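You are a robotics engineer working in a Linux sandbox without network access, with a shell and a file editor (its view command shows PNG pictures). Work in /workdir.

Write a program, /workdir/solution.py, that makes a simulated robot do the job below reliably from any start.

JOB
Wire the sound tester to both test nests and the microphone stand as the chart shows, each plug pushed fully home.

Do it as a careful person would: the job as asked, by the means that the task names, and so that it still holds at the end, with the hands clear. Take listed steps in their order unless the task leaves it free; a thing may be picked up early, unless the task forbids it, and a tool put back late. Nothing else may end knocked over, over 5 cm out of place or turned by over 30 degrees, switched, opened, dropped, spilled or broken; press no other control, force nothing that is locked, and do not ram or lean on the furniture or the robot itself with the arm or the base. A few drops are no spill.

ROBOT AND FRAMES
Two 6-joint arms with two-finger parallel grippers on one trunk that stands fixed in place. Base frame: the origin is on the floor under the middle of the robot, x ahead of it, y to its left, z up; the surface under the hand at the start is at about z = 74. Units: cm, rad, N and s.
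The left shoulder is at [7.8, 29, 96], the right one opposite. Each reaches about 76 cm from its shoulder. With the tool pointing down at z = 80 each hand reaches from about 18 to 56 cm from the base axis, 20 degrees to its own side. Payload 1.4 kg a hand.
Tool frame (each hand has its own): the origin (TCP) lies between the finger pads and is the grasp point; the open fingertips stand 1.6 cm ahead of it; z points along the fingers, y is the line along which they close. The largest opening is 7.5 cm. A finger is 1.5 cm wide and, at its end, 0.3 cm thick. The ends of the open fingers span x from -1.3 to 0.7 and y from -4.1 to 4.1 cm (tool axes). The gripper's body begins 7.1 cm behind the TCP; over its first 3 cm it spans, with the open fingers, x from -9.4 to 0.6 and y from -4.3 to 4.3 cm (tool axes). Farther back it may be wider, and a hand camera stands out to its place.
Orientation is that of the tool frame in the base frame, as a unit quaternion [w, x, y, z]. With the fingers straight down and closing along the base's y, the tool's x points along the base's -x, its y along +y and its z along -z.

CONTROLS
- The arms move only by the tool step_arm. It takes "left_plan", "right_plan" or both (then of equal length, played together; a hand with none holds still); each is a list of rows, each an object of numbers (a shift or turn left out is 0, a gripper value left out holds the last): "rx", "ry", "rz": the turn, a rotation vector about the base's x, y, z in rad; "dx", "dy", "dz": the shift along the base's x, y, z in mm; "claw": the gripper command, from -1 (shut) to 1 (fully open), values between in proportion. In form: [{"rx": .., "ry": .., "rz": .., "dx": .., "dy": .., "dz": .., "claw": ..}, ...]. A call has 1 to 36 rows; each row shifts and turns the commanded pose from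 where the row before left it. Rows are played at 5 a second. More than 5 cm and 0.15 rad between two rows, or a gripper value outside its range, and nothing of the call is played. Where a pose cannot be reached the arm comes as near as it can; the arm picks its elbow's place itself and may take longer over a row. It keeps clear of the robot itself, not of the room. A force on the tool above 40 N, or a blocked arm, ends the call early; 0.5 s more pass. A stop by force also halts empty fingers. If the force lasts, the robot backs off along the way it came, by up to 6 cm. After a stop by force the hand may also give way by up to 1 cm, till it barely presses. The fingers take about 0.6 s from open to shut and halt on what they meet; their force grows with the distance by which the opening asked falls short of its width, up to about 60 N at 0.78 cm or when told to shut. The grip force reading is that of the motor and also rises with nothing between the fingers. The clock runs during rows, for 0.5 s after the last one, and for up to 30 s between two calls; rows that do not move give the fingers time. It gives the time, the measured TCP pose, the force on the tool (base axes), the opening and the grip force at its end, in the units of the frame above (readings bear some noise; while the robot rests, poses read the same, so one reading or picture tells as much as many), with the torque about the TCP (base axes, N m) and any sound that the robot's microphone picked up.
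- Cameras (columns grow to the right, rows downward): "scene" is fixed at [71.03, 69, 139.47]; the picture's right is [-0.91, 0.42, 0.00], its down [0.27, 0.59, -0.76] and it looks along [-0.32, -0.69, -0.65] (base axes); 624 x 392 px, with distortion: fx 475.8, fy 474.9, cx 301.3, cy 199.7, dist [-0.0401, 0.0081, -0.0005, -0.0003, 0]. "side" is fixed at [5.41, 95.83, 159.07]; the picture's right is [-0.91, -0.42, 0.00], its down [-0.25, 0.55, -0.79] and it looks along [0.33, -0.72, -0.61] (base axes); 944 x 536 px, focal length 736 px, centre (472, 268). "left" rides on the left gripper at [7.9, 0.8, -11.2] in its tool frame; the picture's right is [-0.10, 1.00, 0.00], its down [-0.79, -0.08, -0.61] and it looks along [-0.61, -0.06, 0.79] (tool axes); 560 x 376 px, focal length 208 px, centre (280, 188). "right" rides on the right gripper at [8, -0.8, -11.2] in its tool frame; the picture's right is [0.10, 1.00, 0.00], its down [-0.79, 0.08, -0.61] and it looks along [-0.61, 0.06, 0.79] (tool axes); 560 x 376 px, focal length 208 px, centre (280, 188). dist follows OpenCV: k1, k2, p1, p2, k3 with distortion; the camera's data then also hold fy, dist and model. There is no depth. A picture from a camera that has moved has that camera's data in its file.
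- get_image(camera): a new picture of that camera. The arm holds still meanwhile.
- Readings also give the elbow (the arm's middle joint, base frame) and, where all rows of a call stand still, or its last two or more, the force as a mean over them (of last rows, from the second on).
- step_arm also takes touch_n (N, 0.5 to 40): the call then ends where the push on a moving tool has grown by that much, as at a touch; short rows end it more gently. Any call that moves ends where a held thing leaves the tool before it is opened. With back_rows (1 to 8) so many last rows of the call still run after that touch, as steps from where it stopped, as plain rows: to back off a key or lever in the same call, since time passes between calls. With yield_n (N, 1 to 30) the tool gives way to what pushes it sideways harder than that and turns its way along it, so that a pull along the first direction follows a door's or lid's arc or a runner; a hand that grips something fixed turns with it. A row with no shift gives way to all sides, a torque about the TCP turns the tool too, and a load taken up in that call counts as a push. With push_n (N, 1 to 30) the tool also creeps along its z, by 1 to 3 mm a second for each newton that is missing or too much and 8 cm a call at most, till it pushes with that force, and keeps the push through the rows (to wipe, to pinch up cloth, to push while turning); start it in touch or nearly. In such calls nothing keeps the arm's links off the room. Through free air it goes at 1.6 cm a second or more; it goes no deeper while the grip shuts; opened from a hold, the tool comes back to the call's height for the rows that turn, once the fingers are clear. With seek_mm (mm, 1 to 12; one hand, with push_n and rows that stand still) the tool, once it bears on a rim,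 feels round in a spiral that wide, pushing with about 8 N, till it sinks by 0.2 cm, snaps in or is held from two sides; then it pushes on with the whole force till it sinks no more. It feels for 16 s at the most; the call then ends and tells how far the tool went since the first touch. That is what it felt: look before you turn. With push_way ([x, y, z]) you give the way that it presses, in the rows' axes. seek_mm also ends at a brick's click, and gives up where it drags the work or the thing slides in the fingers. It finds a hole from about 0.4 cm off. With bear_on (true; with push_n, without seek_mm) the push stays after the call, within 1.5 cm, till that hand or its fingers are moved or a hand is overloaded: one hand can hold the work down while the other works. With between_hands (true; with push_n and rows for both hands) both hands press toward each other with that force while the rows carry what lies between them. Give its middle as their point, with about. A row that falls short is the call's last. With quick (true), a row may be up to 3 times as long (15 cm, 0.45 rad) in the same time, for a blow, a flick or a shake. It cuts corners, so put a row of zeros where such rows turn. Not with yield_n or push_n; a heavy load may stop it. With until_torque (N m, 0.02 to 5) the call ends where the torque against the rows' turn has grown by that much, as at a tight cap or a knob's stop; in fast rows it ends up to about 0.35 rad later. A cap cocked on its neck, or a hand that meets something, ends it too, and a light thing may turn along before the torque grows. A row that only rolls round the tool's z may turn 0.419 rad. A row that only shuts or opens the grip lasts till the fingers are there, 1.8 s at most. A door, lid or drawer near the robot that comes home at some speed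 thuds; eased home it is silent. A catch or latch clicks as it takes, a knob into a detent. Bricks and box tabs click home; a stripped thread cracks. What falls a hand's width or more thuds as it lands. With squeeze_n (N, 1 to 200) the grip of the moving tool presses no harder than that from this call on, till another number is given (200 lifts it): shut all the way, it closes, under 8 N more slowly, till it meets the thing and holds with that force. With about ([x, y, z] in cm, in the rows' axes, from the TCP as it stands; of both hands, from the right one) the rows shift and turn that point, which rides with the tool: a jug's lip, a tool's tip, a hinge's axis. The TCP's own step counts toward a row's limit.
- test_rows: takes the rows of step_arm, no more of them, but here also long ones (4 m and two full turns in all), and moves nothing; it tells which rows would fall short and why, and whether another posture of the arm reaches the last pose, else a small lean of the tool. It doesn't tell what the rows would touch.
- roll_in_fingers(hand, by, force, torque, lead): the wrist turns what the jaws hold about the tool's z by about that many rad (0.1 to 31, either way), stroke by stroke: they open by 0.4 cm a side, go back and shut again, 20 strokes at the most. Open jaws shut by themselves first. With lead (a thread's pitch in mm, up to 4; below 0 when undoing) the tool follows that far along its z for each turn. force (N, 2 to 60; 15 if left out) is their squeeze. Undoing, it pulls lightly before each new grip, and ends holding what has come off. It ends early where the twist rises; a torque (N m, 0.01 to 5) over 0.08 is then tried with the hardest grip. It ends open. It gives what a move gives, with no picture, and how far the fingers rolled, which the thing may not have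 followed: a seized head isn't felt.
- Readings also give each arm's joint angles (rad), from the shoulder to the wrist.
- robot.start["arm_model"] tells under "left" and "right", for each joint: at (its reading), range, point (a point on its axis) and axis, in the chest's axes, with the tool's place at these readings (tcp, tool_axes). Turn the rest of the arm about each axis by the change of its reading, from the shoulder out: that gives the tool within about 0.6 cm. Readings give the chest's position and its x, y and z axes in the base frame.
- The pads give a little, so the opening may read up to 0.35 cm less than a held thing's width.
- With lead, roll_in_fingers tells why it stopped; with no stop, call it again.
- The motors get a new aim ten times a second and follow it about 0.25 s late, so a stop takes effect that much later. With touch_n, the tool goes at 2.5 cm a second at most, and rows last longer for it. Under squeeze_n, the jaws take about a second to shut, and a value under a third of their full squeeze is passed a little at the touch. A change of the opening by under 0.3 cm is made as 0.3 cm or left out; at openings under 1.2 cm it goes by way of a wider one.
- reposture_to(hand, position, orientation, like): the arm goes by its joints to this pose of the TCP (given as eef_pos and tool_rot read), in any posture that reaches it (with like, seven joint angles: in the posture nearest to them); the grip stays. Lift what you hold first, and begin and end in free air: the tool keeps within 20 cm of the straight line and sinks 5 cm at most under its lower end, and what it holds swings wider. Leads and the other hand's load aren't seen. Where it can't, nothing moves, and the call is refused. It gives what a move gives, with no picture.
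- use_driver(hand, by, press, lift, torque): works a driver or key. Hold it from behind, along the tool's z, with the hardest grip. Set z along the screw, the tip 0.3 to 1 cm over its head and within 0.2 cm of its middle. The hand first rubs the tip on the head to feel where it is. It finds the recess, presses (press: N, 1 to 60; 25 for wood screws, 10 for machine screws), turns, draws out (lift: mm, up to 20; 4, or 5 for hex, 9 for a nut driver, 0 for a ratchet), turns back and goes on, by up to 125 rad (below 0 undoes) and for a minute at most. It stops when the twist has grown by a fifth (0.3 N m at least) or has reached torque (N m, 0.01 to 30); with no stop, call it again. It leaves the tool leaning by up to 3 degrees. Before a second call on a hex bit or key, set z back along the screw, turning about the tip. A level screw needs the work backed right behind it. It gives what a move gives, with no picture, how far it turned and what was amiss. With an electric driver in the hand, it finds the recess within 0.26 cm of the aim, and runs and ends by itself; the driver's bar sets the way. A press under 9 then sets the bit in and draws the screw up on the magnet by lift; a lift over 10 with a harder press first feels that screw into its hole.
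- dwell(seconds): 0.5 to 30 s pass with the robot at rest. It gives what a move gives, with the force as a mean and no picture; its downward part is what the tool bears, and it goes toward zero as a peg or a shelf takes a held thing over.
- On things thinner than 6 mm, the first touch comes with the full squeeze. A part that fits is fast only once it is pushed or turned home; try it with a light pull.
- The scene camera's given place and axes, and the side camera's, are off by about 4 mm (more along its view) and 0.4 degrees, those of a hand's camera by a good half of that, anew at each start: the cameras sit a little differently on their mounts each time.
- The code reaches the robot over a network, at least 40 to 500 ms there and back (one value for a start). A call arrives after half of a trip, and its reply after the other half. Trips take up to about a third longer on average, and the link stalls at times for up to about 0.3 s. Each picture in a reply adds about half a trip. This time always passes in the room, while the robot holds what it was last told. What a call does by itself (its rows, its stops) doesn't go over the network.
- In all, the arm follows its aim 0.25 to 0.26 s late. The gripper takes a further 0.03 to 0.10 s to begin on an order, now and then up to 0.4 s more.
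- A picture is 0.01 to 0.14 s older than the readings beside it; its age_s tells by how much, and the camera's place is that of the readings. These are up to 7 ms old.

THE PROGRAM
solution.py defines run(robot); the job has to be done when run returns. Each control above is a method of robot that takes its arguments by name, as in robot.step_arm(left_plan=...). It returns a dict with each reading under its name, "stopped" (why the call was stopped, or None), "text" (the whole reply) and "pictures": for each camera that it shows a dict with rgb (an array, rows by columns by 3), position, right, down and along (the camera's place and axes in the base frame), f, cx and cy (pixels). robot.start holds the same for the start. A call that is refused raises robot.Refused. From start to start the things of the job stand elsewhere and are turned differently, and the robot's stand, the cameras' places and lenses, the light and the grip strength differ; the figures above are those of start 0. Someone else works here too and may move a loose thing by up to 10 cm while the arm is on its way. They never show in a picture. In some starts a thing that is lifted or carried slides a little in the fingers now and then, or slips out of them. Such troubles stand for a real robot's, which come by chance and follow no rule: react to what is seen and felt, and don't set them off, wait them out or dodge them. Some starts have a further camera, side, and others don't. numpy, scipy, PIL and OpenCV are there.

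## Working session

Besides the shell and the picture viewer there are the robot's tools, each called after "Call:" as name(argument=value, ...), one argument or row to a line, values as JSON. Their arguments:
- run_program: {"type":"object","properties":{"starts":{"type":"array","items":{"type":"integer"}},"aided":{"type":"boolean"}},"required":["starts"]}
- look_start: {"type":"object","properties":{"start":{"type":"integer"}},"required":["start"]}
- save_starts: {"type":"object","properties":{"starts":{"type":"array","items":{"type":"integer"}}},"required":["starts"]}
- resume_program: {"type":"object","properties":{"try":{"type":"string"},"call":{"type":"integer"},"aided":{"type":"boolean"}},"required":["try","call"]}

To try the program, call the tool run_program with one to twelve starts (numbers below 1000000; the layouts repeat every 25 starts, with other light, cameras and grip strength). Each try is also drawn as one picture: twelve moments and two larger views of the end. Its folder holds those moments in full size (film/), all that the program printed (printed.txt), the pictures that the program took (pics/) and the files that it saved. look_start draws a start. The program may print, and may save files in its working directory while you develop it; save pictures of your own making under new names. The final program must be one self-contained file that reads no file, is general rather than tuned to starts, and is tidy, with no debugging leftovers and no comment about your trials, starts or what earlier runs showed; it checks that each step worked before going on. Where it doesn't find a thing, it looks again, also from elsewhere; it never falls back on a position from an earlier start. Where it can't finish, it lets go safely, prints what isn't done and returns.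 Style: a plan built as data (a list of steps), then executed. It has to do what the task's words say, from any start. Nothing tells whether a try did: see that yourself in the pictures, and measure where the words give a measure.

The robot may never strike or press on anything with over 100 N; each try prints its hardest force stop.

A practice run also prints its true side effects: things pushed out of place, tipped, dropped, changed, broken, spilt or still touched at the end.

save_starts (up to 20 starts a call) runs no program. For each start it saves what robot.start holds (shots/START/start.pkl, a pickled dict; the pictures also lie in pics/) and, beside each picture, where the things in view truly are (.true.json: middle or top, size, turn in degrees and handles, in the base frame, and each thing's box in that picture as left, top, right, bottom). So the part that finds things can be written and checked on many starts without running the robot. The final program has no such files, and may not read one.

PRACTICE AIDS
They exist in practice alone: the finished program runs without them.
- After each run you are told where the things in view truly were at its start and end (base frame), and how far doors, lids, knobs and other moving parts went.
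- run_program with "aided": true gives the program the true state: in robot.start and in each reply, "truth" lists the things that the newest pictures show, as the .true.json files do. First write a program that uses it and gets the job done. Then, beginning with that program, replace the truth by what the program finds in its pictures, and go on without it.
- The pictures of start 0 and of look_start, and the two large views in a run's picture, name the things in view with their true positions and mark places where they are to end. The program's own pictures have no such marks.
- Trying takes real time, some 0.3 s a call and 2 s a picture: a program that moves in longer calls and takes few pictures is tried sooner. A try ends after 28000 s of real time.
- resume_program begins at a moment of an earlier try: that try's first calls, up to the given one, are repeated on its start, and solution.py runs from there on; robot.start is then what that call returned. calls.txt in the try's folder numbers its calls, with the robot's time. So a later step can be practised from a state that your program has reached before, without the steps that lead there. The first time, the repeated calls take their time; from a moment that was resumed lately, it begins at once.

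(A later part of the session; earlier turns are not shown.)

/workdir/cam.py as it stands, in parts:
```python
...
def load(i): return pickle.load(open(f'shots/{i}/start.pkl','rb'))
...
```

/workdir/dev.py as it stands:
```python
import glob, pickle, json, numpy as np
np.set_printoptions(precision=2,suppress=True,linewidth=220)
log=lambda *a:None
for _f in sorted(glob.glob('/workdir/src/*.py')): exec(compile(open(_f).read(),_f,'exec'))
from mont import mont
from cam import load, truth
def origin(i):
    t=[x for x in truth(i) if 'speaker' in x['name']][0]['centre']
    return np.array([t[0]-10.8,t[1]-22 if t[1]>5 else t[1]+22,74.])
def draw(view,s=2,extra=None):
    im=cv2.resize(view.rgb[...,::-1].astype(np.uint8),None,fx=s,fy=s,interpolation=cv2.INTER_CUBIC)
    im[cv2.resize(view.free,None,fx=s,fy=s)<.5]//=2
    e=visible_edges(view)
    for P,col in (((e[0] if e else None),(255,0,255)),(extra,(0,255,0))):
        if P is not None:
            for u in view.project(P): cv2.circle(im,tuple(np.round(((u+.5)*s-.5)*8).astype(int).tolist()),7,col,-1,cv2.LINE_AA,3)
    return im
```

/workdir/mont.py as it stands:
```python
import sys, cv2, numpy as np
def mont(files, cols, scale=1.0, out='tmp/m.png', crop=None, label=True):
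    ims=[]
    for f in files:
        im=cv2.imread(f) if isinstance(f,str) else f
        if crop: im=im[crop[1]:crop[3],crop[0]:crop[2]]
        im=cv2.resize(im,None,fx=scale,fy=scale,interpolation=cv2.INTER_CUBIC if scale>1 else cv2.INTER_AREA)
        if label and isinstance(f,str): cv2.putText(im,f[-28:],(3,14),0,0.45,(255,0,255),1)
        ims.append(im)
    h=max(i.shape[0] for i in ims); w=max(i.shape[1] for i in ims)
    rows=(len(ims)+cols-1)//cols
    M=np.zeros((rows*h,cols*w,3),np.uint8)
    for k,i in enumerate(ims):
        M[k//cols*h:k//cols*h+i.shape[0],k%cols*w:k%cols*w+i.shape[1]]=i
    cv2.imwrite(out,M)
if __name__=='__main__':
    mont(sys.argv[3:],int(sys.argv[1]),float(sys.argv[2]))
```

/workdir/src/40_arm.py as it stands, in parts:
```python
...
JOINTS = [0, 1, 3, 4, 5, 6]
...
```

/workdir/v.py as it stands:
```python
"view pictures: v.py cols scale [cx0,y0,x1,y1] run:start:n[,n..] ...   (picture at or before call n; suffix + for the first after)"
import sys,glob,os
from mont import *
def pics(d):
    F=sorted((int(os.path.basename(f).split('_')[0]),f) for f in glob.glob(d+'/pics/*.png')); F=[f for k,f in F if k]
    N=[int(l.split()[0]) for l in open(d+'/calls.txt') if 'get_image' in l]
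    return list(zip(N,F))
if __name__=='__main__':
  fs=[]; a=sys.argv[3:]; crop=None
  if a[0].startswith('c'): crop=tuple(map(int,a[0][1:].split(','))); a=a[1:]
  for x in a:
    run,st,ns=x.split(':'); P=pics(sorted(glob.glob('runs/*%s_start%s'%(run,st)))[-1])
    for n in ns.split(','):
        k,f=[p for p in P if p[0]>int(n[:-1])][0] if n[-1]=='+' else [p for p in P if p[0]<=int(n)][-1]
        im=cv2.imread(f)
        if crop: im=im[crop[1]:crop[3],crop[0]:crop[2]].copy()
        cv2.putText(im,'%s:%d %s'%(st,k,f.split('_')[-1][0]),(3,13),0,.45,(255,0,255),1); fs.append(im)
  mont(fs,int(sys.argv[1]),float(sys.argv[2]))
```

```bash
cd /workdir && cat > a19.py <<'E'
from dev import *
import sys,re
def calls(run,st): return pickle.load(open(glob.glob('runs/*%s_start%s/calls.pkl'%(run,st))[0],'rb'))
def show(run,st,n0,n1,hand):
    for n,k,kw,r in calls(run,st):
        if n0<=n<=n1 and k=='step_arm' and hand+'_plan' in kw:
            w,*x=r[hand+'_tool_rot']; R=Rotation.from_quat([*x,w]).as_matrix(); p=np.array(r[hand+'_eef_pos']); rows=kw[hand+'_plan']
            print(st,n,len(rows),'cmd',np.array([sum(x.get(k,0) for x in rows) for k in ('dx','dy','dz')]).round()/10,'p',p.round(1),'cam',(p+R@[7.9,0,-11.2]).round(),'q',np.array(r[hand+'_joint angles'])[JOINTS],'F',np.array(r[hand+'_force']).round())
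if __name__=='__main__':
    show('013',10,466,473,'left'); show('013',11,157,158,'right'); show('013',17,254,260,'right'); show('013',13,349,353,'left')
    print(np.array(load(0)['arm_model']['left']['range'])[JOINTS].T)
E
python3 a19.py; python3 v.py 3 0.7 013:13:324 013:15:318 013:11:110 013:18:514+ 013:16:305 013:15:424
```

```text
10 466 3 cmd [ 0.7 -0.6  1.4] p [41.6 14.2 75.3] cam [33. 19. 84.] q [ 0.42  0.69  1.85  0.37  1.56 -0.08] F [-2.  1.  3.]
10 467 4 cmd [0. 0. 0.] p [41.6 14.2 75.3] cam [33. 19. 84.] q [ 0.42  0.69  1.85  0.37  1.56 -0.08] F [-1.  0.  1.]
10 468 18 cmd [-16.3   1.7   1. ] p [25.3 16.  78.1] cam [15. 19. 87.] q [0.64 0.18 2.51 0.23 1.68 0.34] F [ 3. -0. -1.]
10 469 4 cmd [0. 0. 0.] p [25.4 16.  78.1] cam [15. 19. 87.] q [0.64 0.18 2.51 0.23 1.68 0.34] F [ 1. -1.  0.]
10 470 3 cmd [ 0.3  0.4 -0.9] p [25.4 16.  78.1] cam [15. 19. 87.] q [0.64 0.18 2.51 0.23 1.68 0.34] F [ 2. -1. -2.]
10 471 3 cmd [-0.8  0.7 -0.9] p [25.2 16.1 77.9] cam [15. 19. 87.] q [0.64 0.18 2.52 0.23 1.68 0.34] F [ 2. -1. -1.]
10 472 3 cmd [-0.5  0.4 -0.4] p [25.2 16.1 77.9] cam [15. 19. 87.] q [0.64 0.18 2.52 0.22 1.68 0.34] F [ 2. -1. -1.]
10 473 3 cmd [-0.1  0.2 -0. ] p [25.2 16.1 77.9] cam [15. 19. 87.] q [0.65 0.18 2.52 0.22 1.69 0.34] F [ 2. -1. -1.]
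11 158 5 cmd [ 1.2 -0.3 -3.5] p [ 30.5 -18.2  78.7] cam [ 19. -18.  86.] q [0.48 0.15 2.55 0.06 1.74 0.47] F [ 2. -0.  2.]
17 254 4 cmd [0. 0. 0.] p [ 35.5 -32.4  75.5] cam [ 26. -28.  84.] q [-0.07  0.42  2.32  0.15  1.67  0.29] F [-1. -1.  0.]
17 255 14 cmd [-6.6  8.9  0.9] p [ 29.1 -23.4  77.4] cam [ 19. -21.  86.] q [0.3  0.19 2.54 0.18 1.72 0.5 ] F [ 0. -1.  3.]
17 256 4 cmd [0. 0. 0.] p [ 29.2 -23.4  77.4] cam [ 19. -21.  86.] q [0.3  0.19 2.54 0.17 1.72 0.5 ] F [ 1. -1.  2.]
17 257 3 cmd [ 0.8 -0.3 -0.1] p [ 29.2 -23.5  77. ] cam [ 19. -21.  86.] q [0.29 0.21 2.54 0.17 1.72 0.5 ] F [-2.  1.  1.]
17 258 3 cmd [-0.   0.4 -0.1] p [ 29.3 -23.4  76.8] cam [ 19. -21.  85.] q [0.3  0.22 2.54 0.15 1.72 0.5 ] F [-2. -1.  2.]
17 259 6 cmd [-1.2 -0.8 -2. ] p [ 29.4 -23.4  76.8] cam [ 19. -21.  85.] q [0.29 0.23 2.54 0.14 1.72 0.5 ] F [-1. -1.  2.]
17 260 3 cmd [1.  0.7 2.1] p [ 30.1 -23.1  77.9] cam [ 20. -21.  86.] q [0.3  0.19 2.52 0.18 1.72 0.5 ] F [ 0.  0. -3.]
13 349 16 cmd [  4.4 -25.  -19.4] p [26.9 13.  80.3] cam [18.  8. 89.] q [0.7  0.27 2.27 0.57 1.84 1.15] F [0. 0. 1.]
13 351 5 cmd [ 0.1  0.2 -3.6] p [26.9 13.1 78.2] cam [18.  8. 87.] q [0.71 0.33 2.29 0.5  1.85 1.16] F [ 1. -0.  2.]
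13 352 3 cmd [-0.   0.1 -1. ] p [27.1 12.9 78.2] cam [18.  8. 87.] q [0.71 0.33 2.29 0.49 1.85 1.16] F [-0.  1.  1.]
13 353 3 cmd [-0.5  0.2 -1. ] p [27.1 12.9 78.2] cam [18.  8. 87.] q [0.71 0.33 2.29 0.49 1.85 1.16] F [1. 0. 1.]
[[-2.58 -1.54  0.03 -1.54  0.03 -2.06]
 [ 3.02  2.06  3.05  1.54  3.11  2.06]]
```

View /workdir/tmp/m.png

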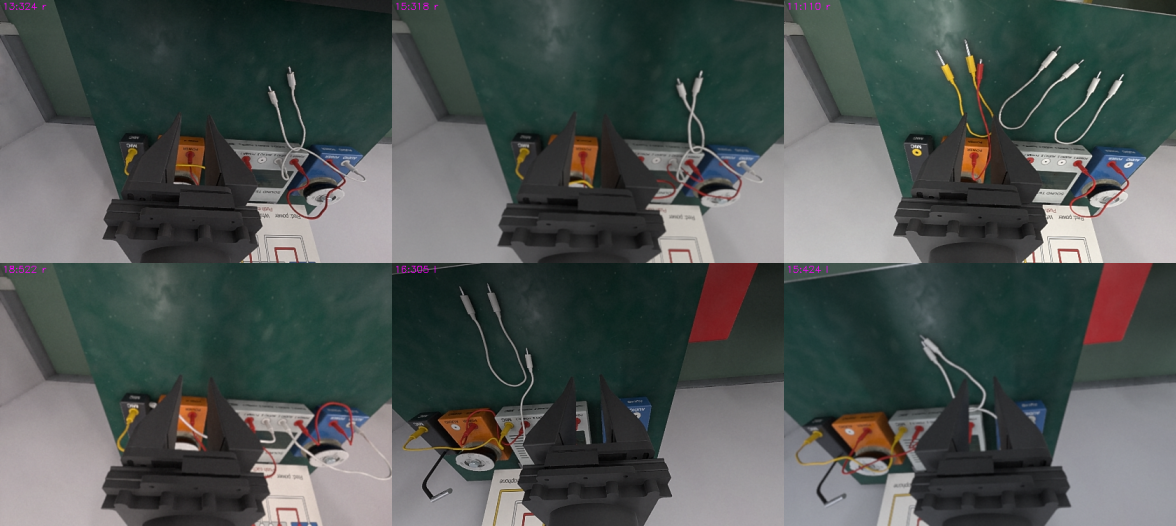

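```bash
cd /workdir && cat mk.sh && wc -l src/*.py exp/dbg.py && cat src/10_base.py src/20_view.py src/30_station.py
```

```text
#!/bin/bash
# mk.sh [d]  -> solution.py (d: with the logging lines)
cd /workdir
if [ -n "$1" ]; then cat src/*.py exp/dbg.py > solution.py; else cat src/*.py | grep -v '#D$' > solution.py; fi
python3 -m py_compile solution.py && wc -l solution.py
   37 src/10_base.py
   91 src/20_view.py
  194 src/30_station.py
  173 src/35_plugs.py
   90 src/37_leads.py
  165 src/40_arm.py
  106 src/50_motion.py
   66 src/55_grips.py
  134 src/58_insertion.py
  273 src/60_job.py
   63 exp/dbg.py
 1392 total
import itertools
from dataclasses import dataclass, replace

import cv2
import numpy as np
from scipy import ndimage
from scipy.spatial.transform import Rotation

HANDS = ("left", "right")
UP = np.array([0.0, 0.0, 1.0])


def turn(vector):
    return cv2.Rodrigues(np.asarray(vector, float))[0]


def turn_between(start, end):
    return Rotation.from_matrix(end @ start.T).as_rotvec()


def unit(v):
    return v / np.maximum(np.linalg.norm(v, axis=-1, keepdims=True), 1e-9)


def wrap(angle):
    return (angle + np.pi) % (2 * np.pi) - np.pi


def heading(angle):
    return np.array([np.cos(angle), np.sin(angle), 0.0])


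def tool_axes(yaw, pitch):
    """Fingers down, leant forward by pitch, then turned about the vertical by yaw."""
    return turn([0, 0, yaw]) @ turn([0, -pitch, 0]) @ np.diag([-1.0, 1.0, -1.0])


# ---------------------------------------------------------------- pictures

class View:
    """A picture with its camera; the columns of R are right, down and along."""

    def __init__(self, data):
        self.p = np.array(data["position"], float)
        self.R = Rotation.from_matrix(np.array([data["right"], data["down"], data["along"]]).T).as_matrix()
        self.K = np.array([[data["f"], 0, data["cx"] - 0.5], [0, data.get("fy", data["f"]), data["cy"] - 0.5],
                           [0, 0, 1.0]])
        self.dist = np.array(data.get("dist", np.zeros(5)), float)
        self.rgb = np.asarray(data["rgb"], np.float32)
        self.lab = cv2.cvtColor(self.rgb / 255, cv2.COLOR_RGB2Lab)
        self.free = np.ones(self.rgb.shape[:2], np.float32)
        self.maps, self.quality = {}, 0.0

    def project(self, points, p=None, R=None):
        local = (points - (self.p if p is None else p)) @ (self.R if R is None else R)
        depth = np.maximum(local[..., 2], 1e-3)
        x, y = np.clip(local[..., 0] / depth, -3, 3), np.clip(local[..., 1] / depth, -3, 3)
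        k1, k2, p1, p2, k3 = self.dist
        r = np.minimum(x * x + y * y, 1.0)
        gain = 1 + r * (k1 + r * (k2 + r * k3))
        x, y = x * gain + 2 * p1 * x * y + p2 * (r + 2 * x * x), y * gain + p1 * (r + 2 * y * y) + 2 * p2 * x * y
        return np.stack([x * self.K[0, 0] + self.K[0, 2], y * self.K[1, 1] + self.K[1, 2]], -1)

    def rays(self, pixels):
        flat = cv2.undistortPoints(np.reshape(pixels, (-1, 1, 2)).astype(float), self.K, self.dist)[:, 0]
        return unit(np.c_[flat, np.ones(len(flat))] @ self.R.T).reshape(np.shape(pixels)[:-1] + (3,))

    def sees(self, points):
        return sample(self.free, self.project(points)) > 0.99


def sample(image, pixels):
    """Interpolated values at pixels of any shape; zero outside the image."""
    flat = np.reshape(pixels, (-1, 2)).astype(np.float32)
    padded = np.pad(flat, ((0, 1024 - len(flat) % 1024), (0, 0))).reshape(-1, 1024, 2)
    values = cv2.remap(image, padded, None, cv2.INTER_LINEAR)
    return values.reshape((-1,) + image.shape[2:])[:len(flat)].reshape(np.shape(pixels)[:-1] + image.shape[2:])


def across(view, points, tangents):
    """Pixels of points on edges, and the edges' normals in the picture."""
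    pixels = view.project(points)
    along = unit(view.project(points + 0.05 * tangents) - pixels)
    return pixels, np.stack([along[:, 1], -along[:, 0]], -1)


def find_edges(view, pixels, normals, reach, contrast=None, spread=1.5):
    """Offset along each normal to the likeliest edge, and a weight for it.

    contrast is the expected direction of the colour step, or zero where it is unknown."""
    steps = np.arange(-reach - 1, reach + 1.01, 0.5)
    side = np.stack([-normals[:, 1], normals[:, 0]], -1)
    places = pixels[:, None] + steps[None, :, None] * normals[:, None]
    profile = np.mean([sample(view.lab, places + t * side[:, None]) for t in np.linspace(-spread, spread, 5)], 0)
    slope = ndimage.gaussian_filter1d(profile, 1.4, axis=1, order=1, mode="nearest") * 2
    strength = np.linalg.norm(slope, axis=2)
    if contrast is not None:
        strength = np.where(contrast.any(1)[:, None], np.einsum("nsc,nc->ns", slope, contrast), strength)
    peak = np.zeros(strength.shape, bool)
    peak[:, 2:-2] = (strength[:, 2:-2] >= strength[:, 1:-3]) & (strength[:, 2:-2] > strength[:, 3:-1])
    merit = np.where(peak, np.sqrt(np.maximum(strength, 0)) * np.exp(-0.7 * (steps / reach) ** 2), 0)
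    best, rows = np.clip(merit.argmax(1), 1, len(steps) - 2), np.arange(len(pixels))
    a, b, c = (strength[rows, best + i] for i in (-1, 0, 1))
    offset = steps[best] + np.clip(0.25 * (a - c) / np.minimum(a - 2 * b + c, -1e-6), -0.5, 0.5)
    clear = (sample(view.free, places[:, [0, -1]]) > 0.99).all(1)
    return offset, np.clip((b - 1.0) / 4.0, 0, 1) * (merit.max(1) > 0) * clear


def fit_edges(place, start, prior, information, pixels, normals, weights, scale):
    """Robust least squares for the parameters with which place() puts its pixels on the found edges."""
    x = start.copy()
    for _ in range(5):
        now = place(x)
        error = ((now - pixels) * normals).sum(1)
        jacobian = np.stack([((place(x + d) - now) * normals).sum(1) for d in 1e-4 * np.eye(len(x))], 1) / 1e-4
        w = weights / (1 + (error / scale) ** 2) ** 2
        normal = (jacobian.T * w) @ jacobian + information
        x = x - np.linalg.solve(normal, (jacobian.T * w) @ error + information @ (x - prior))
    return x, normal, ((place(x) - pixels) * normals).sum(1)


def tint(rgb):
    """Colour apart from brightness, and a little of the brightness."""
    total = rgb.sum(-1) + 40
    return np.stack([(rgb[..., 0] - rgb[..., 1]) / total, (rgb[..., 2] - (rgb[..., 0] + rgb[..., 1]) / 2) / total,
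                     0.1 * np.log(total)], -1).astype(np.float32)


# ---------------------------------------------------------------- the station

# Build of the station in cm. Origin: on the bench under the tester's middle socket.
BODIES = {  # lowest corner, highest corner, colour
    "nest 1": ((-3.0, 15.8, 0.1), (16.0, 28.2, 4.2), (55, 95, 160)),
    "tester": ((-3.0, -12.0, 0.1), (19.4, 12.0, 4.8), (180, 185, 182)),
    "nest 2": ((-3.0, -28.2, 0.1), (16.0, -15.8, 4.2), (215, 120, 40)),
    "stand": ((-3.0, -37.1, 0.1), (11.9, -31.3, 4.2), (55, 55, 60)),
}
SPEAKERS = [((6.3, y - 5.3, 4.2), (15.3, y + 5.3, 9.0)) for y in (22.0, -22.0)]
SOCKETS = {  # body, place along the row, colour
    "nest 1 AUDIO": ("nest 1", 24.6, "white"), "nest 1 POWER": ("nest 1", 19.4, "red"),
    "tester POWER 1": ("tester", 9.0, "red"), "tester AUDIO 1": ("tester", 4.5, "white"),
    "tester AUDIO 2": ("tester", 0.0, "white"), "tester POWER 2": ("tester", -4.5, "red"),
    "tester MIC": ("tester", -9.0, "yellow"), "nest 2 POWER": ("nest 2", -19.4, "red"),
    "nest 2 AUDIO": ("nest 2", -24.6, "white"), "stand MIC": ("stand", -34.2, "yellow"),
}
RING_RADIUS, BEVEL = 1.12, 0.28
BENCH = 74.0  # about, above the floor
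PAINT = {"red": (190, 55, 55), "white": (225, 225, 222), "yellow": (220, 185, 50), "bench": (40, 85, 72)}


def socket_place(name):
    body, y, _ = SOCKETS[name]
    return np.array([0.0, y, BODIES[body][1][2]])


def ground_height(points, margin=0.0, seated=()):
    """Height of what stands under points: the bench, the station's bodies, or the plugs in the seated sockets."""
    height = np.zeros(np.shape(points)[:-1])
    plugs = [(socket_place(name) - [0.7, 1.5, 0], socket_place(name) + [0.7, 1.5, 5.0]) for name in seated]
    for low, high, *_ in list(BODIES.values()) + SPEAKERS + plugs:
        over = ((points[..., :2] > np.subtract(low[:2], margin)) & (points[..., :2] < np.add(high[:2], margin))).all(-1)
        height = np.maximum(height, over * high[2])
    return height


def cast(origin, rays):
    """Distance to, and colour of, what each ray meets on the bare station; NaN colour where unknown."""
    rays = np.where(np.abs(rays) < 1e-9, 1e-9, rays)
    distance = np.where(rays[..., 2] < 0, -origin[2] / rays[..., 2], 1e3)
    spot = origin + rays * distance[..., None]
    on_bench = (np.abs(spot[..., 0] + 6) < 26) & (np.abs(spot[..., 1] + 3) < 37)
    colour = np.where(on_bench[..., None], PAINT["bench"], np.nan)
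    for low, high, paint in list(BODIES.values()) + [(*s, (np.nan,) * 3) for s in SPEAKERS]:
        a, b = (low - origin) / rays, (high - origin) / rays
        enter = np.minimum(a, b)
        near = enter.max(-1)
        hit = (near < np.maximum(a, b).min(-1)) & (near > 0) & (near < distance)
        distance = np.where(hit, near, distance)
        colour[hit] = np.where(enter[hit].argmax(-1) == 2, 1.0, 0.7)[:, None] * paint
    spot = origin + rays * distance[..., None]
    for name, (_, _, paint) in SOCKETS.items():
        colour[np.linalg.norm(spot - socket_place(name), axis=-1) < RING_RADIUS] = PAINT[paint]
    return distance, colour


def station_edges(eye):
    """Points along the bodies' rounded edges and the sockets' rings, their tangents, and how far each is trusted."""
    points, tangents, outward = [], [], []
    for low, high, _ in BODIES.values():
        core = np.array([low, high]) + [[BEVEL], [-BEVEL]]
        for axis, count in enumerate((18, 24, 9)):
            u, v = (axis + 1) % 3, (axis + 2) % 3
            for i, j, t in np.ndindex(2, 2, count):
                point, out = np.zeros((2, 3))
                point[[axis, u, v]] = np.interp(t, (-1, count), core[:, axis]), core[i, u], core[j, v]
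                out[[u, v]] = 2 * i - 1, 2 * j - 1
                points.append(point)
                tangents.append(np.eye(3)[axis])
                outward.append(out / np.sqrt(2))
    grazing = unit(np.cross(tangents, np.array(points) - eye))
    lean = (grazing * outward).sum(1, keepdims=True)
    outline = np.abs(lean) > 0.707
    keep = outline[:, 0] | (np.array(outward)[:, 2] > 0)
    trust = list(np.where(outline[:, 0], 0.5, 0.2)[keep])
    points = list((points + BEVEL * np.where(outline, grazing * np.sign(lean), outward))[keep])
    tangents = list(np.array(tangents)[keep])
    for name in SOCKETS:
        for angle in np.arange(20) * np.pi / 10:
            points.append(socket_place(name) + RING_RADIUS * heading(angle))
            tangents.append(heading(angle + np.pi / 2))
            trust.append(1.0)
    return np.array(points), np.array(tangents), np.array(trust)


def visible_edges(view):
    """The station's edges in sight, with the colour step that each should show."""
    points, tangents, trust = station_edges(view.p)
    rays = points - view.p
    keep = view.sees(points) & (cast(view.p, unit(rays))[0] > np.linalg.norm(rays, axis=1) - 1.0)
    points, tangents, trust = points[keep], tangents[keep], trust[keep]
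    if len(points) < 20:
        return None
    pixels, normals = across(view, points, tangents)
    sides = np.stack([cast(view.p, view.rays(pixels + s * normals))[1] for s in (-1.0, 1.0)])
    lab = cv2.cvtColor(np.nan_to_num(sides).astype(np.float32) / 255, cv2.COLOR_RGB2Lab)
    step = lab[1] - lab[0]
    telling = ~np.isnan(sides).any((0, 2)) & (np.linalg.norm(step[:, 1:], axis=1) + 0.5 * abs(step[:, 0]) > 20)
    return points, tangents, trust, unit(step) * telling[:, None]


def aim_by_colour(view, reach):
    """Turn the camera so that the station's painted areas fall where the picture has them."""
    size = np.array(view.free.shape[::-1]) // 2
    margin = reach // 2
    grid = np.stack(np.meshgrid(*(np.arange(-margin, n + margin) * 2 + 0.5 for n in size)), -1)
    model = tint(cast(view.p, view.rays(grid))[1])
    known = (~np.isnan(model[..., 0])).astype(np.float32)
    free = (cv2.resize(view.free, size, interpolation=cv2.INTER_AREA) > 0.99).astype(np.float32)
    seen = tint(cv2.resize(view.rgb, size, interpolation=cv2.INTER_AREA))
    best = (-np.inf, None)
    for roll in np.arange(-2, 3) * reach * 0.0015:
        spin = cv2.getRotationMatrix2D(tuple(view.K[:2, 2] / 2 + margin), np.degrees(roll), 1)
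        a, mask = (cv2.warpAffine(m, spin, known.shape[::-1]) for m in (np.nan_to_num(model), known))
        score = masked_match(a, mask, seen, free)
        row, column = np.unravel_index(score.argmax(), score.shape)
        if score.max() > best[0]:
            best = (score.max(), np.array([-(row - margin) * 2 / view.K[0, 0], (column - margin) * 2 / view.K[0, 0], roll]))
    view.R = view.R @ turn(best[1])
    return best[0]


def masked_match(large, large_mask, small, small_mask):
    """Normalised correlation of two masked colour images at each place of the small one in the large."""
    def slide(a, b):
        return cv2.matchTemplate(np.float32(a), np.float32(b), cv2.TM_CCORR)
    count = np.maximum(slide(large_mask, small_mask), 1)
    cross = spread_a = spread_b = 0
    for c in range(3):
        a, b = large[..., c] * large_mask, small[..., c] * small_mask
        sum_a, sum_b = slide(a, small_mask), slide(large_mask, b)
        cross = cross + slide(a, b) - sum_a * sum_b / count
        spread_a = spread_a + slide(a * large[..., c], small_mask) - sum_a ** 2 / count
        spread_b = spread_b + slide(large_mask, b * small[..., c]) - sum_b ** 2 / count
    return cross / np.sqrt(np.maximum(spread_a, 1) * np.maximum(spread_b, 1))


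def register(view, pivot, covariance, reaches, by_colour=False):
    """Fit the camera's pose to the station's edges.

    Gives the share of edges found, the change (a shift, and a turn about pivot) and its covariance."""
    p0, R0 = view.p, view.R
    if by_colour:
        aim_by_colour(view, 40)
    first_turn = turn_between(R0, view.R)
    x = np.r_[p0 - pivot - turn(first_turn) @ (p0 - pivot), first_turn]

    def pose(x):
        change = turn(x[3:])
        return pivot + x[:3] + change @ (p0 - pivot), change @ R0

    for reach in reaches:
        edges = visible_edges(view)
        if edges is None:
            return 0.0, x, covariance
        points, tangents, trust, contrast = edges
        pixels, normals = across(view, points, tangents)
        offset, weights = find_edges(view, pixels, normals, reach, contrast)
        x, normal, error = fit_edges(lambda x: view.project(points, *pose(x)), x, np.zeros(6), np.linalg.inv(covariance),
                                     pixels + offset[:, None] * normals, normals, weights * trust,
                                     0.35 * reach + 0.3)
        view.p, view.R = pose(x)
    return np.mean((np.abs(error) < 1.0) & (weights > 0)), x, np.linalg.inv(normal)


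def find_station(view):
    """Move a view from the base frame into the station's; gives the base's place and heading there, or None."""
    def grid(xs, ys):
        return np.stack(np.broadcast_arrays(xs[:, None], ys[None], 4.4), -1)

    area, around = grid(np.arange(5, 95, 0.5), np.arange(-80, 80, 0.5)), grid(np.arange(-20, 20, 0.5), np.arange(-44, 44, 0.5))
    area = area + UP * BENCH
    seen, free = tint(sample(view.rgb, view.project(area))), np.float32(view.sees(area))

    def match(angle, eye):
        spots, eye = around @ turn(UP * angle), eye @ turn(UP * angle)
        model = tint(cast(eye, unit(spots - eye))[1])
        known = np.float32(~np.isnan(model[..., 0]) & (np.abs(spots[..., 0] - 2) < 13))
        score = masked_match(seen, free, np.nan_to_num(model), known)
        score *= (cv2.matchTemplate(free, known, cv2.TM_CCORR).clip(0) / known.sum()) ** 0.3
        return score.max(), angle, area[np.unravel_index(score.argmax(), score.shape)] - around[0, 0]

    p, R, fits = view.p, view.R, []
    rough = max((match(angle, UP * 1000) for angle in (-0.25, 0, 0.25)), key=lambda guess: guess[0])[2]
    guesses = sorted((match(angle, p - rough) for angle in np.radians(np.arange(-24, 25, 3))), key=lambda guess: -guess[0])
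    for (_, angle, origin), by_colour in itertools.product(guesses[:3], (False, True)):
        view.p, view.R = (p - origin) @ turn(UP * angle), turn(-UP * angle) @ R
        doubt = np.diag([1.5, 1.5, 0.8, 0.03, 0.03, 0.06]) ** 2
        fits.append((register(view, np.zeros(3), doubt, (8, 5, 3, 2, 2), by_colour)[0], view.p, view.R))
    view.quality, view.p, view.R = max(fits, key=lambda fit: fit[0])
    base = view.R @ R.T
    angle = np.arctan2(base[1, 0], base[0, 0])
    return np.r_[turn(UP * angle) @ (view.p @ base - p), angle] if view.quality > 0.65 else None
```

```bash
cd /workdir && cat src/35_plugs.py src/37_leads.py
```

```text
# ---------------------------------------------------------------- plugs

PLUG_RADIUS = {"red": 0.6, "white": 0.6, "yellow": 0.7}
PIN_LENGTH = {"red": 1.0, "white": 1.4, "yellow": 3.0}
PIN_RADIUS = {"red": 0.27, "white": 0.18, "yellow": 0.32}
BODY_LENGTH, RELIEF_LENGTH, CABLE_LENGTH = 3.0, 1.0, 34.0


@dataclass
class Plug:
    colour: str
    nose: np.ndarray  # middle of the body's front face
    way: np.ndarray  # in which the pin points
    score: float = 0.0

    def at(self, along):
        return self.nose + np.multiply.outer(along, self.way)

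    @property
    def middle(self):
        return self.at(-BODY_LENGTH / 2)

    @property
    def body(self):
        return self.at(np.linspace(0, -BODY_LENGTH, 7))

    @property
    def tip(self):
        return self.at(PIN_LENGTH[self.colour])

    def moved(self, p, R):
        return Plug(self.colour, p + R @ self.nose, R @ self.way, self.score)


def paint_map(view, colour):
    """For each pixel, how like the bench or a lead of this colour it is, from 0 to 1."""
    if colour not in view.maps:
        rgb = cv2.GaussianBlur(view.rgb, (0, 0), 0.6)
        red, blue = np.moveaxis(tint(rgb)[..., :2], -1, 0)
        if colour == "bench":
            like = np.minimum((-red - 0.015) / 0.03, (0.09 - blue) / 0.03)
        elif colour == "red":
            like = np.minimum((red + 0.02) / 0.26, (blue + 0.36) / 0.1)
        elif colour == "yellow":
            like = np.minimum((-blue - 0.06) / 0.16, (0.24 - red) / 0.08)
        else:
            size = int(np.clip(4.0 * view.K[0, 0] / view.p[2], 21, 61)) | 1
            level = np.log(np.minimum(rgb[..., 0], 1.15 * rgb[..., 2]) + 20)
            ground = cv2.morphologyEx(level, cv2.MORPH_OPEN, np.ones((size, size)))
            top = cv2.dilate(level, np.ones((size // 4, size // 4)))
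            like = np.minimum((level - ground) / np.maximum(top - ground, 0.45) * 1.6 - 0.35,
                              (0.17 - np.hypot(red, blue)) / 0.07)
        view.maps[colour] = np.float32(np.clip(like, 0, 1))
    return view.maps[colour]


def lead_map(view, colour):
    """Evidence for a lead of this colour, from -0.5 to 0.5; none where the gripper or another lead is in the way."""
    if ("lead", colour) not in view.maps:
        others = np.max([paint_map(view, other) for other in ("red", "yellow") if other != colour], 0)
        hidden = np.maximum(1 - view.free, cv2.dilate(others, np.ones((2, 2))) * (1 - paint_map(view, colour)))
        view.maps["lead", colour] = paint_map(view, colour) * (1 - hidden) + 0.5 * hidden - 0.5
    return view.maps["lead", colour]


def plug_likeness(view, colour, noses, ways):
    """How well a plug at each of these poses matches the picture: about 1 for a plug in clear view."""
    radius, pin = PLUG_RADIUS[colour], PIN_LENGTH[colour]
    sideways = unit(np.cross(ways, noses - view.p))

    def share(alongs, offsets):
        s, t = (m.ravel()[:, None, None] for m in np.meshgrid(alongs, offsets))
        return 0.5 + sample(lead_map(view, colour), view.project(noses + s * ways + t * sideways)).mean(0)

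    body = np.linspace(-2.75, -0.25, 6)
    filled = np.minimum(np.minimum(share(body, [0.25 - radius]), share(body, [radius - 0.25])), share(body, [0]))
    ends = share([-2.75, -0.25], [0.25 - radius, radius - 0.25])
    flanks = share(body, [-radius - 0.25, radius + 0.25])
    shoulders = share([0.45, -3.7], [-0.6, 0.6])
    behind = share([-3.5, -3.8], [-0.2, 0, 0.2]) + share([-4.4, -4.8], [0])
    ahead = share([0.5, 0.8], [-0.22, 0, 0.22]) + share([pin + 0.4, pin + 0.8], [0])
    return filled * (0.3 + 0.5 * ends - 0.35 * flanks - 0.35 * shoulders + 0.125 * (behind - ahead))


def plug_outline(plug, eye):
    """Points on a plug's outline as seen from eye, their tangents, and the directions out of the plug."""
    radius, ray = PLUG_RADIUS[plug.colour], unit(plug.middle - eye)
    side = unit(np.cross(plug.way, ray))
    back = np.cross(plug.way, side) * np.sign(plug.way @ ray)
    outline = []
    for sign in (-1, 1):
        outline += [(plug.at(s) + sign * radius * side, plug.way, sign * side) for s in np.linspace(-2.7, -0.3, 9)]
        for along, out in ((0, 1), (-BODY_LENGTH, -1)):
            for share in (0.62, 0.72, 0.82):
                rim = sign * share * side + out * np.sqrt(1 - share ** 2) * back
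                outline.append((plug.at(along) + radius * rim, np.cross(plug.way, rim), out * plug.way))
    return (np.array(m) for m in zip(*outline))


def fit_plug(view, plug, shifts, spin, doubt, reaches, painted=True):
    """Shift the plug along two directions and turn it about a third till its outline lies on the picture's edges."""
    colour = cv2.cvtColor(np.float32([[PAINT[plug.colour], PAINT["bench"]]]) / 255, cv2.COLOR_RGB2Lab)[0]

    def change(x):
        R = turn(x[2] * spin)
        return plug.middle + x[:2] @ shifts - R @ plug.middle, R

    x = np.zeros(3)
    for reach in reaches:
        p, R = change(x)
        points, tangents, outward = plug_outline(plug, (view.p - p) @ R)
        pixels, normals = across(view, p + points @ R.T, tangents @ R.T)
        normals *= np.sign(((view.project(p + (points + 0.1 * outward) @ R.T) - pixels) * normals).sum(1))[:, None]
        contrast = np.tile(unit(colour[1] - colour[0]), (len(points), 1)) if painted else None
        offset, weights = find_edges(view, pixels, normals, reach, contrast, spread=0.5)
        x, _, error = fit_edges(lambda x: view.project(change(x)[0] + points @ change(x)[1].T), x, np.zeros(3),
                                np.diag(np.array(doubt) ** -2.0), pixels + offset[:, None] * normals, normals,
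                                weights, 0.35 * reach + 0.3)
    return plug.moved(*change(x)), np.mean((np.abs(error) < 1.2) & (weights > 0))


def line_gap(a, b):
    """Least distance between two sets of points."""
    return np.linalg.norm(a[:, None] - b[None], axis=2).min()


def find_plugs(view, colours=tuple(PLUG_RADIUS)):
    """The plugs that lie on the bench."""
    return [plug for colour in colours for plug in plugs_of_colour(view, colour)]


def plugs_of_colour(view, colour):
    radius = PLUG_RADIUS[colour]
    thickness = cv2.distanceTransform(np.uint8(paint_map(view, colour) * view.free > 0.5), cv2.DIST_L2, 5)
    rows, columns = np.nonzero((thickness > 1.5) & (thickness >= cv2.dilate(thickness, np.ones((3, 3)))))
    if len(rows) == 0:
        return []
    rays = view.rays(np.c_[columns, rows])
    distance = cast(view.p - UP * radius, rays)[0]
    seeds, width = view.p + rays * distance[:, None], thickness[rows, columns] * distance / view.K[0, 0]
    ring = seeds[:, None] + 1.8 * np.array([heading(angle) for angle in np.arange(16) * np.pi / 8])
    keep = ((width > 0.33) & (width < 2.0) & (rays[:, 2] < -0.3) & (np.abs(seeds[:, :2] - [-12, 0]) < [28, 60]).all(1)
            & (np.abs(seeds[:, 2] - radius) < 0.2) & (ground_height(seeds) == 0)
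            & (sample(paint_map(view, "bench") + 0.5 * (1 - view.free), view.project(ring)).mean(1) > 0.3))
    seeds = seeds[keep][np.unique(np.round(seeds[keep] / 0.4), axis=0, return_index=True)[1]]
    ways = np.repeat([heading(angle) for angle in np.arange(36) * np.pi / 18], 7, axis=0)
    leads = ways * np.tile(np.linspace(0.6, 2.4, 7), 36)[:, None]
    guesses = []
    for seed in seeds:
        scores = plug_likeness(view, colour, seed + leads, ways)
        guesses.append(Plug(colour, seed + leads[scores.argmax()], ways[scores.argmax()], scores.max()))
    plugs = []
    for guess in sorted(guesses, key=lambda plug: -plug.score):
        if guess.score > 0.35 and all(line_gap(guess.body, plug.body) > 0.8 for plug in plugs):
            plug, edges = fit_plug(view, guess, np.eye(3)[:2], UP, (0.3, 0.3, 0.15), (3, 2, 2))
            plug.score = plug_likeness(view, colour, plug.nose[None], plug.way[None])[0] * min(edges + 0.1, 1)
            if plug.score > 0.35 and all(line_gap(plug.body, other.body) > 0.8 for other in plugs):
                plugs.append(plug)
    return plugs


def nose_corners(view, mount, held, shifts):
    """For each shift of a held plug along its axis, how clearly the picture has the corners of its nose there."""
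    def colour(along, aside):
        return sample(view.lab, view.project(held.at(shifts + along) + [0, aside, 0], *mount))

    radius, front, corner = PLUG_RADIUS[held.colour], 0, 0
    for side, reach in itertools.product((-1, 1), (0.08, 0.16, 0.24)):
        inner, outer = (colour(-reach, side * aside) - colour(reach, side * aside) for aside in (radius - 0.17, radius + 0.2))
        front, corner = front + inner / 6, corner + (inner - outer) / 6
    return np.minimum(np.linalg.norm(front, axis=1), np.linalg.norm(corner, axis=1))


# ---------------------------------------------------------------- leads

CHART = [("nest 1 POWER", "tester POWER 1"), ("tester POWER 2", "nest 2 POWER"), ("tester MIC", "stand MIC"),
         ("nest 1 AUDIO", "tester AUDIO 1"), ("tester AUDIO 2", "nest 2 AUDIO")]
SURE = 0.62  # score of a plug that is surely one


class Lead:
    """The lead that is to join two sockets."""

    def __init__(self, sockets):
        self.sockets, self.colour = sockets, SOCKETS[sockets[0]][2]
        self.place = np.mean([socket_place(name) for name in sockets], 0)
        self.loose = [None, None]  # its unplugged ends, as last seen
        self.seated = []

    def strain(self, plug):
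        """How far this end would be from a seated one, as a share of the cable's length."""
        length = BODY_LENGTH + RELIEF_LENGTH
        return max([np.linalg.norm(socket_place(name) + UP * length - plug.at(-length)) for name in self.seated],
                   default=0) / CABLE_LENGTH

    def surprise(self, plugs):
        """How unlikely it is that these are its loose ends now; None stands for an end that isn't seen."""
        def rarity(*gaps):
            return np.log1p(sum(np.sum(np.square(gap)) for gap in gaps))

        def relation(a, b):
            axes = np.array([a.way, np.cross(UP, a.way)])
            return np.r_[axes @ (b.middle - a.middle), 3 * axes @ b.way]

        doubt = moved = 0
        for old, new in zip(self.loose, plugs):
            if new is None:
                doubt += 8
            else:
                doubt += 10 * max(0.75 - new.score, 0) + 10 * (self.strain(new) > 1.1)
                moved += (rarity(new.middle - old.middle, 2 * (new.way - old.way)) if old
                          else rarity((new.middle - self.place)[1] / 15))
        if len(plugs) == 2 and all(plugs):
            if all(self.loose):
                moved = min(moved, 2.5 + rarity(relation(*plugs) - relation(*self.loose)))
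            else:  # a lead is laid out with its ends side by side
                moved += rarity(np.abs(relation(*plugs)) - [0, 5, 3, 0])
        return doubt + moved


def share_out(leads, plugs):
    """The likeliest sharing of plugs among the loose ends of leads of their colour."""
    def shares(lead):
        picks = set(itertools.permutations([*range(len(plugs)), -1, -1], len(lead.loose)))
        return [(lead.surprise([(plugs + [None])[i] for i in pick]), pick) for pick in sorted(picks)]

    def cost(choice):
        taken = [i for _, pick in choice for i in pick if i >= 0]
        return sum(surprise for surprise, _ in choice) if len(set(taken)) == len(taken) else np.inf

    return [[(plugs + [None])[i] for i in pick] for _, pick in min(itertools.product(*map(shares, leads)), key=cost)]


def distinct(plugs):
    """The best of each set of sightings of one plug."""
    kept = []
    for plug in sorted(plugs, key=lambda plug: -plug.score):
        if all(line_gap(plug.body, other.body) > 0.9 for other in kept):
            kept.append(plug)
    return kept


def clutter(views, points):
    """For points on the bench: 1 where a lead lies, 0 where it is bare, and a half where no view shows it."""
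    least = np.full(np.shape(points)[:-1], 2.0)
    for view in views:
        leads = np.max([paint_map(view, colour) for colour in PLUG_RADIUS], 0)
        least = np.where(view.sees(points), np.minimum(least, sample(leads, view.project(points))), least)
    return np.where(least > 1, 0.5, least)


def beside(plug, alongs, asides):
    """A grid of points around a lying plug."""
    along, aside = (m.reshape(-1, 1) for m in np.meshgrid(alongs, asides))
    return plug.nose + along * plug.way + aside * np.cross(UP, plug.way)


def crowding(views, plug):
    """How much lies where the fingers have to go."""
    asides = np.outer([-1, 1], PLUG_RADIUS[plug.colour] + np.array([0.5, 0.75, 1.0]))
    return clutter(views, beside(plug, np.linspace(-2.8, -0.2, 9), asides)).mean()
```

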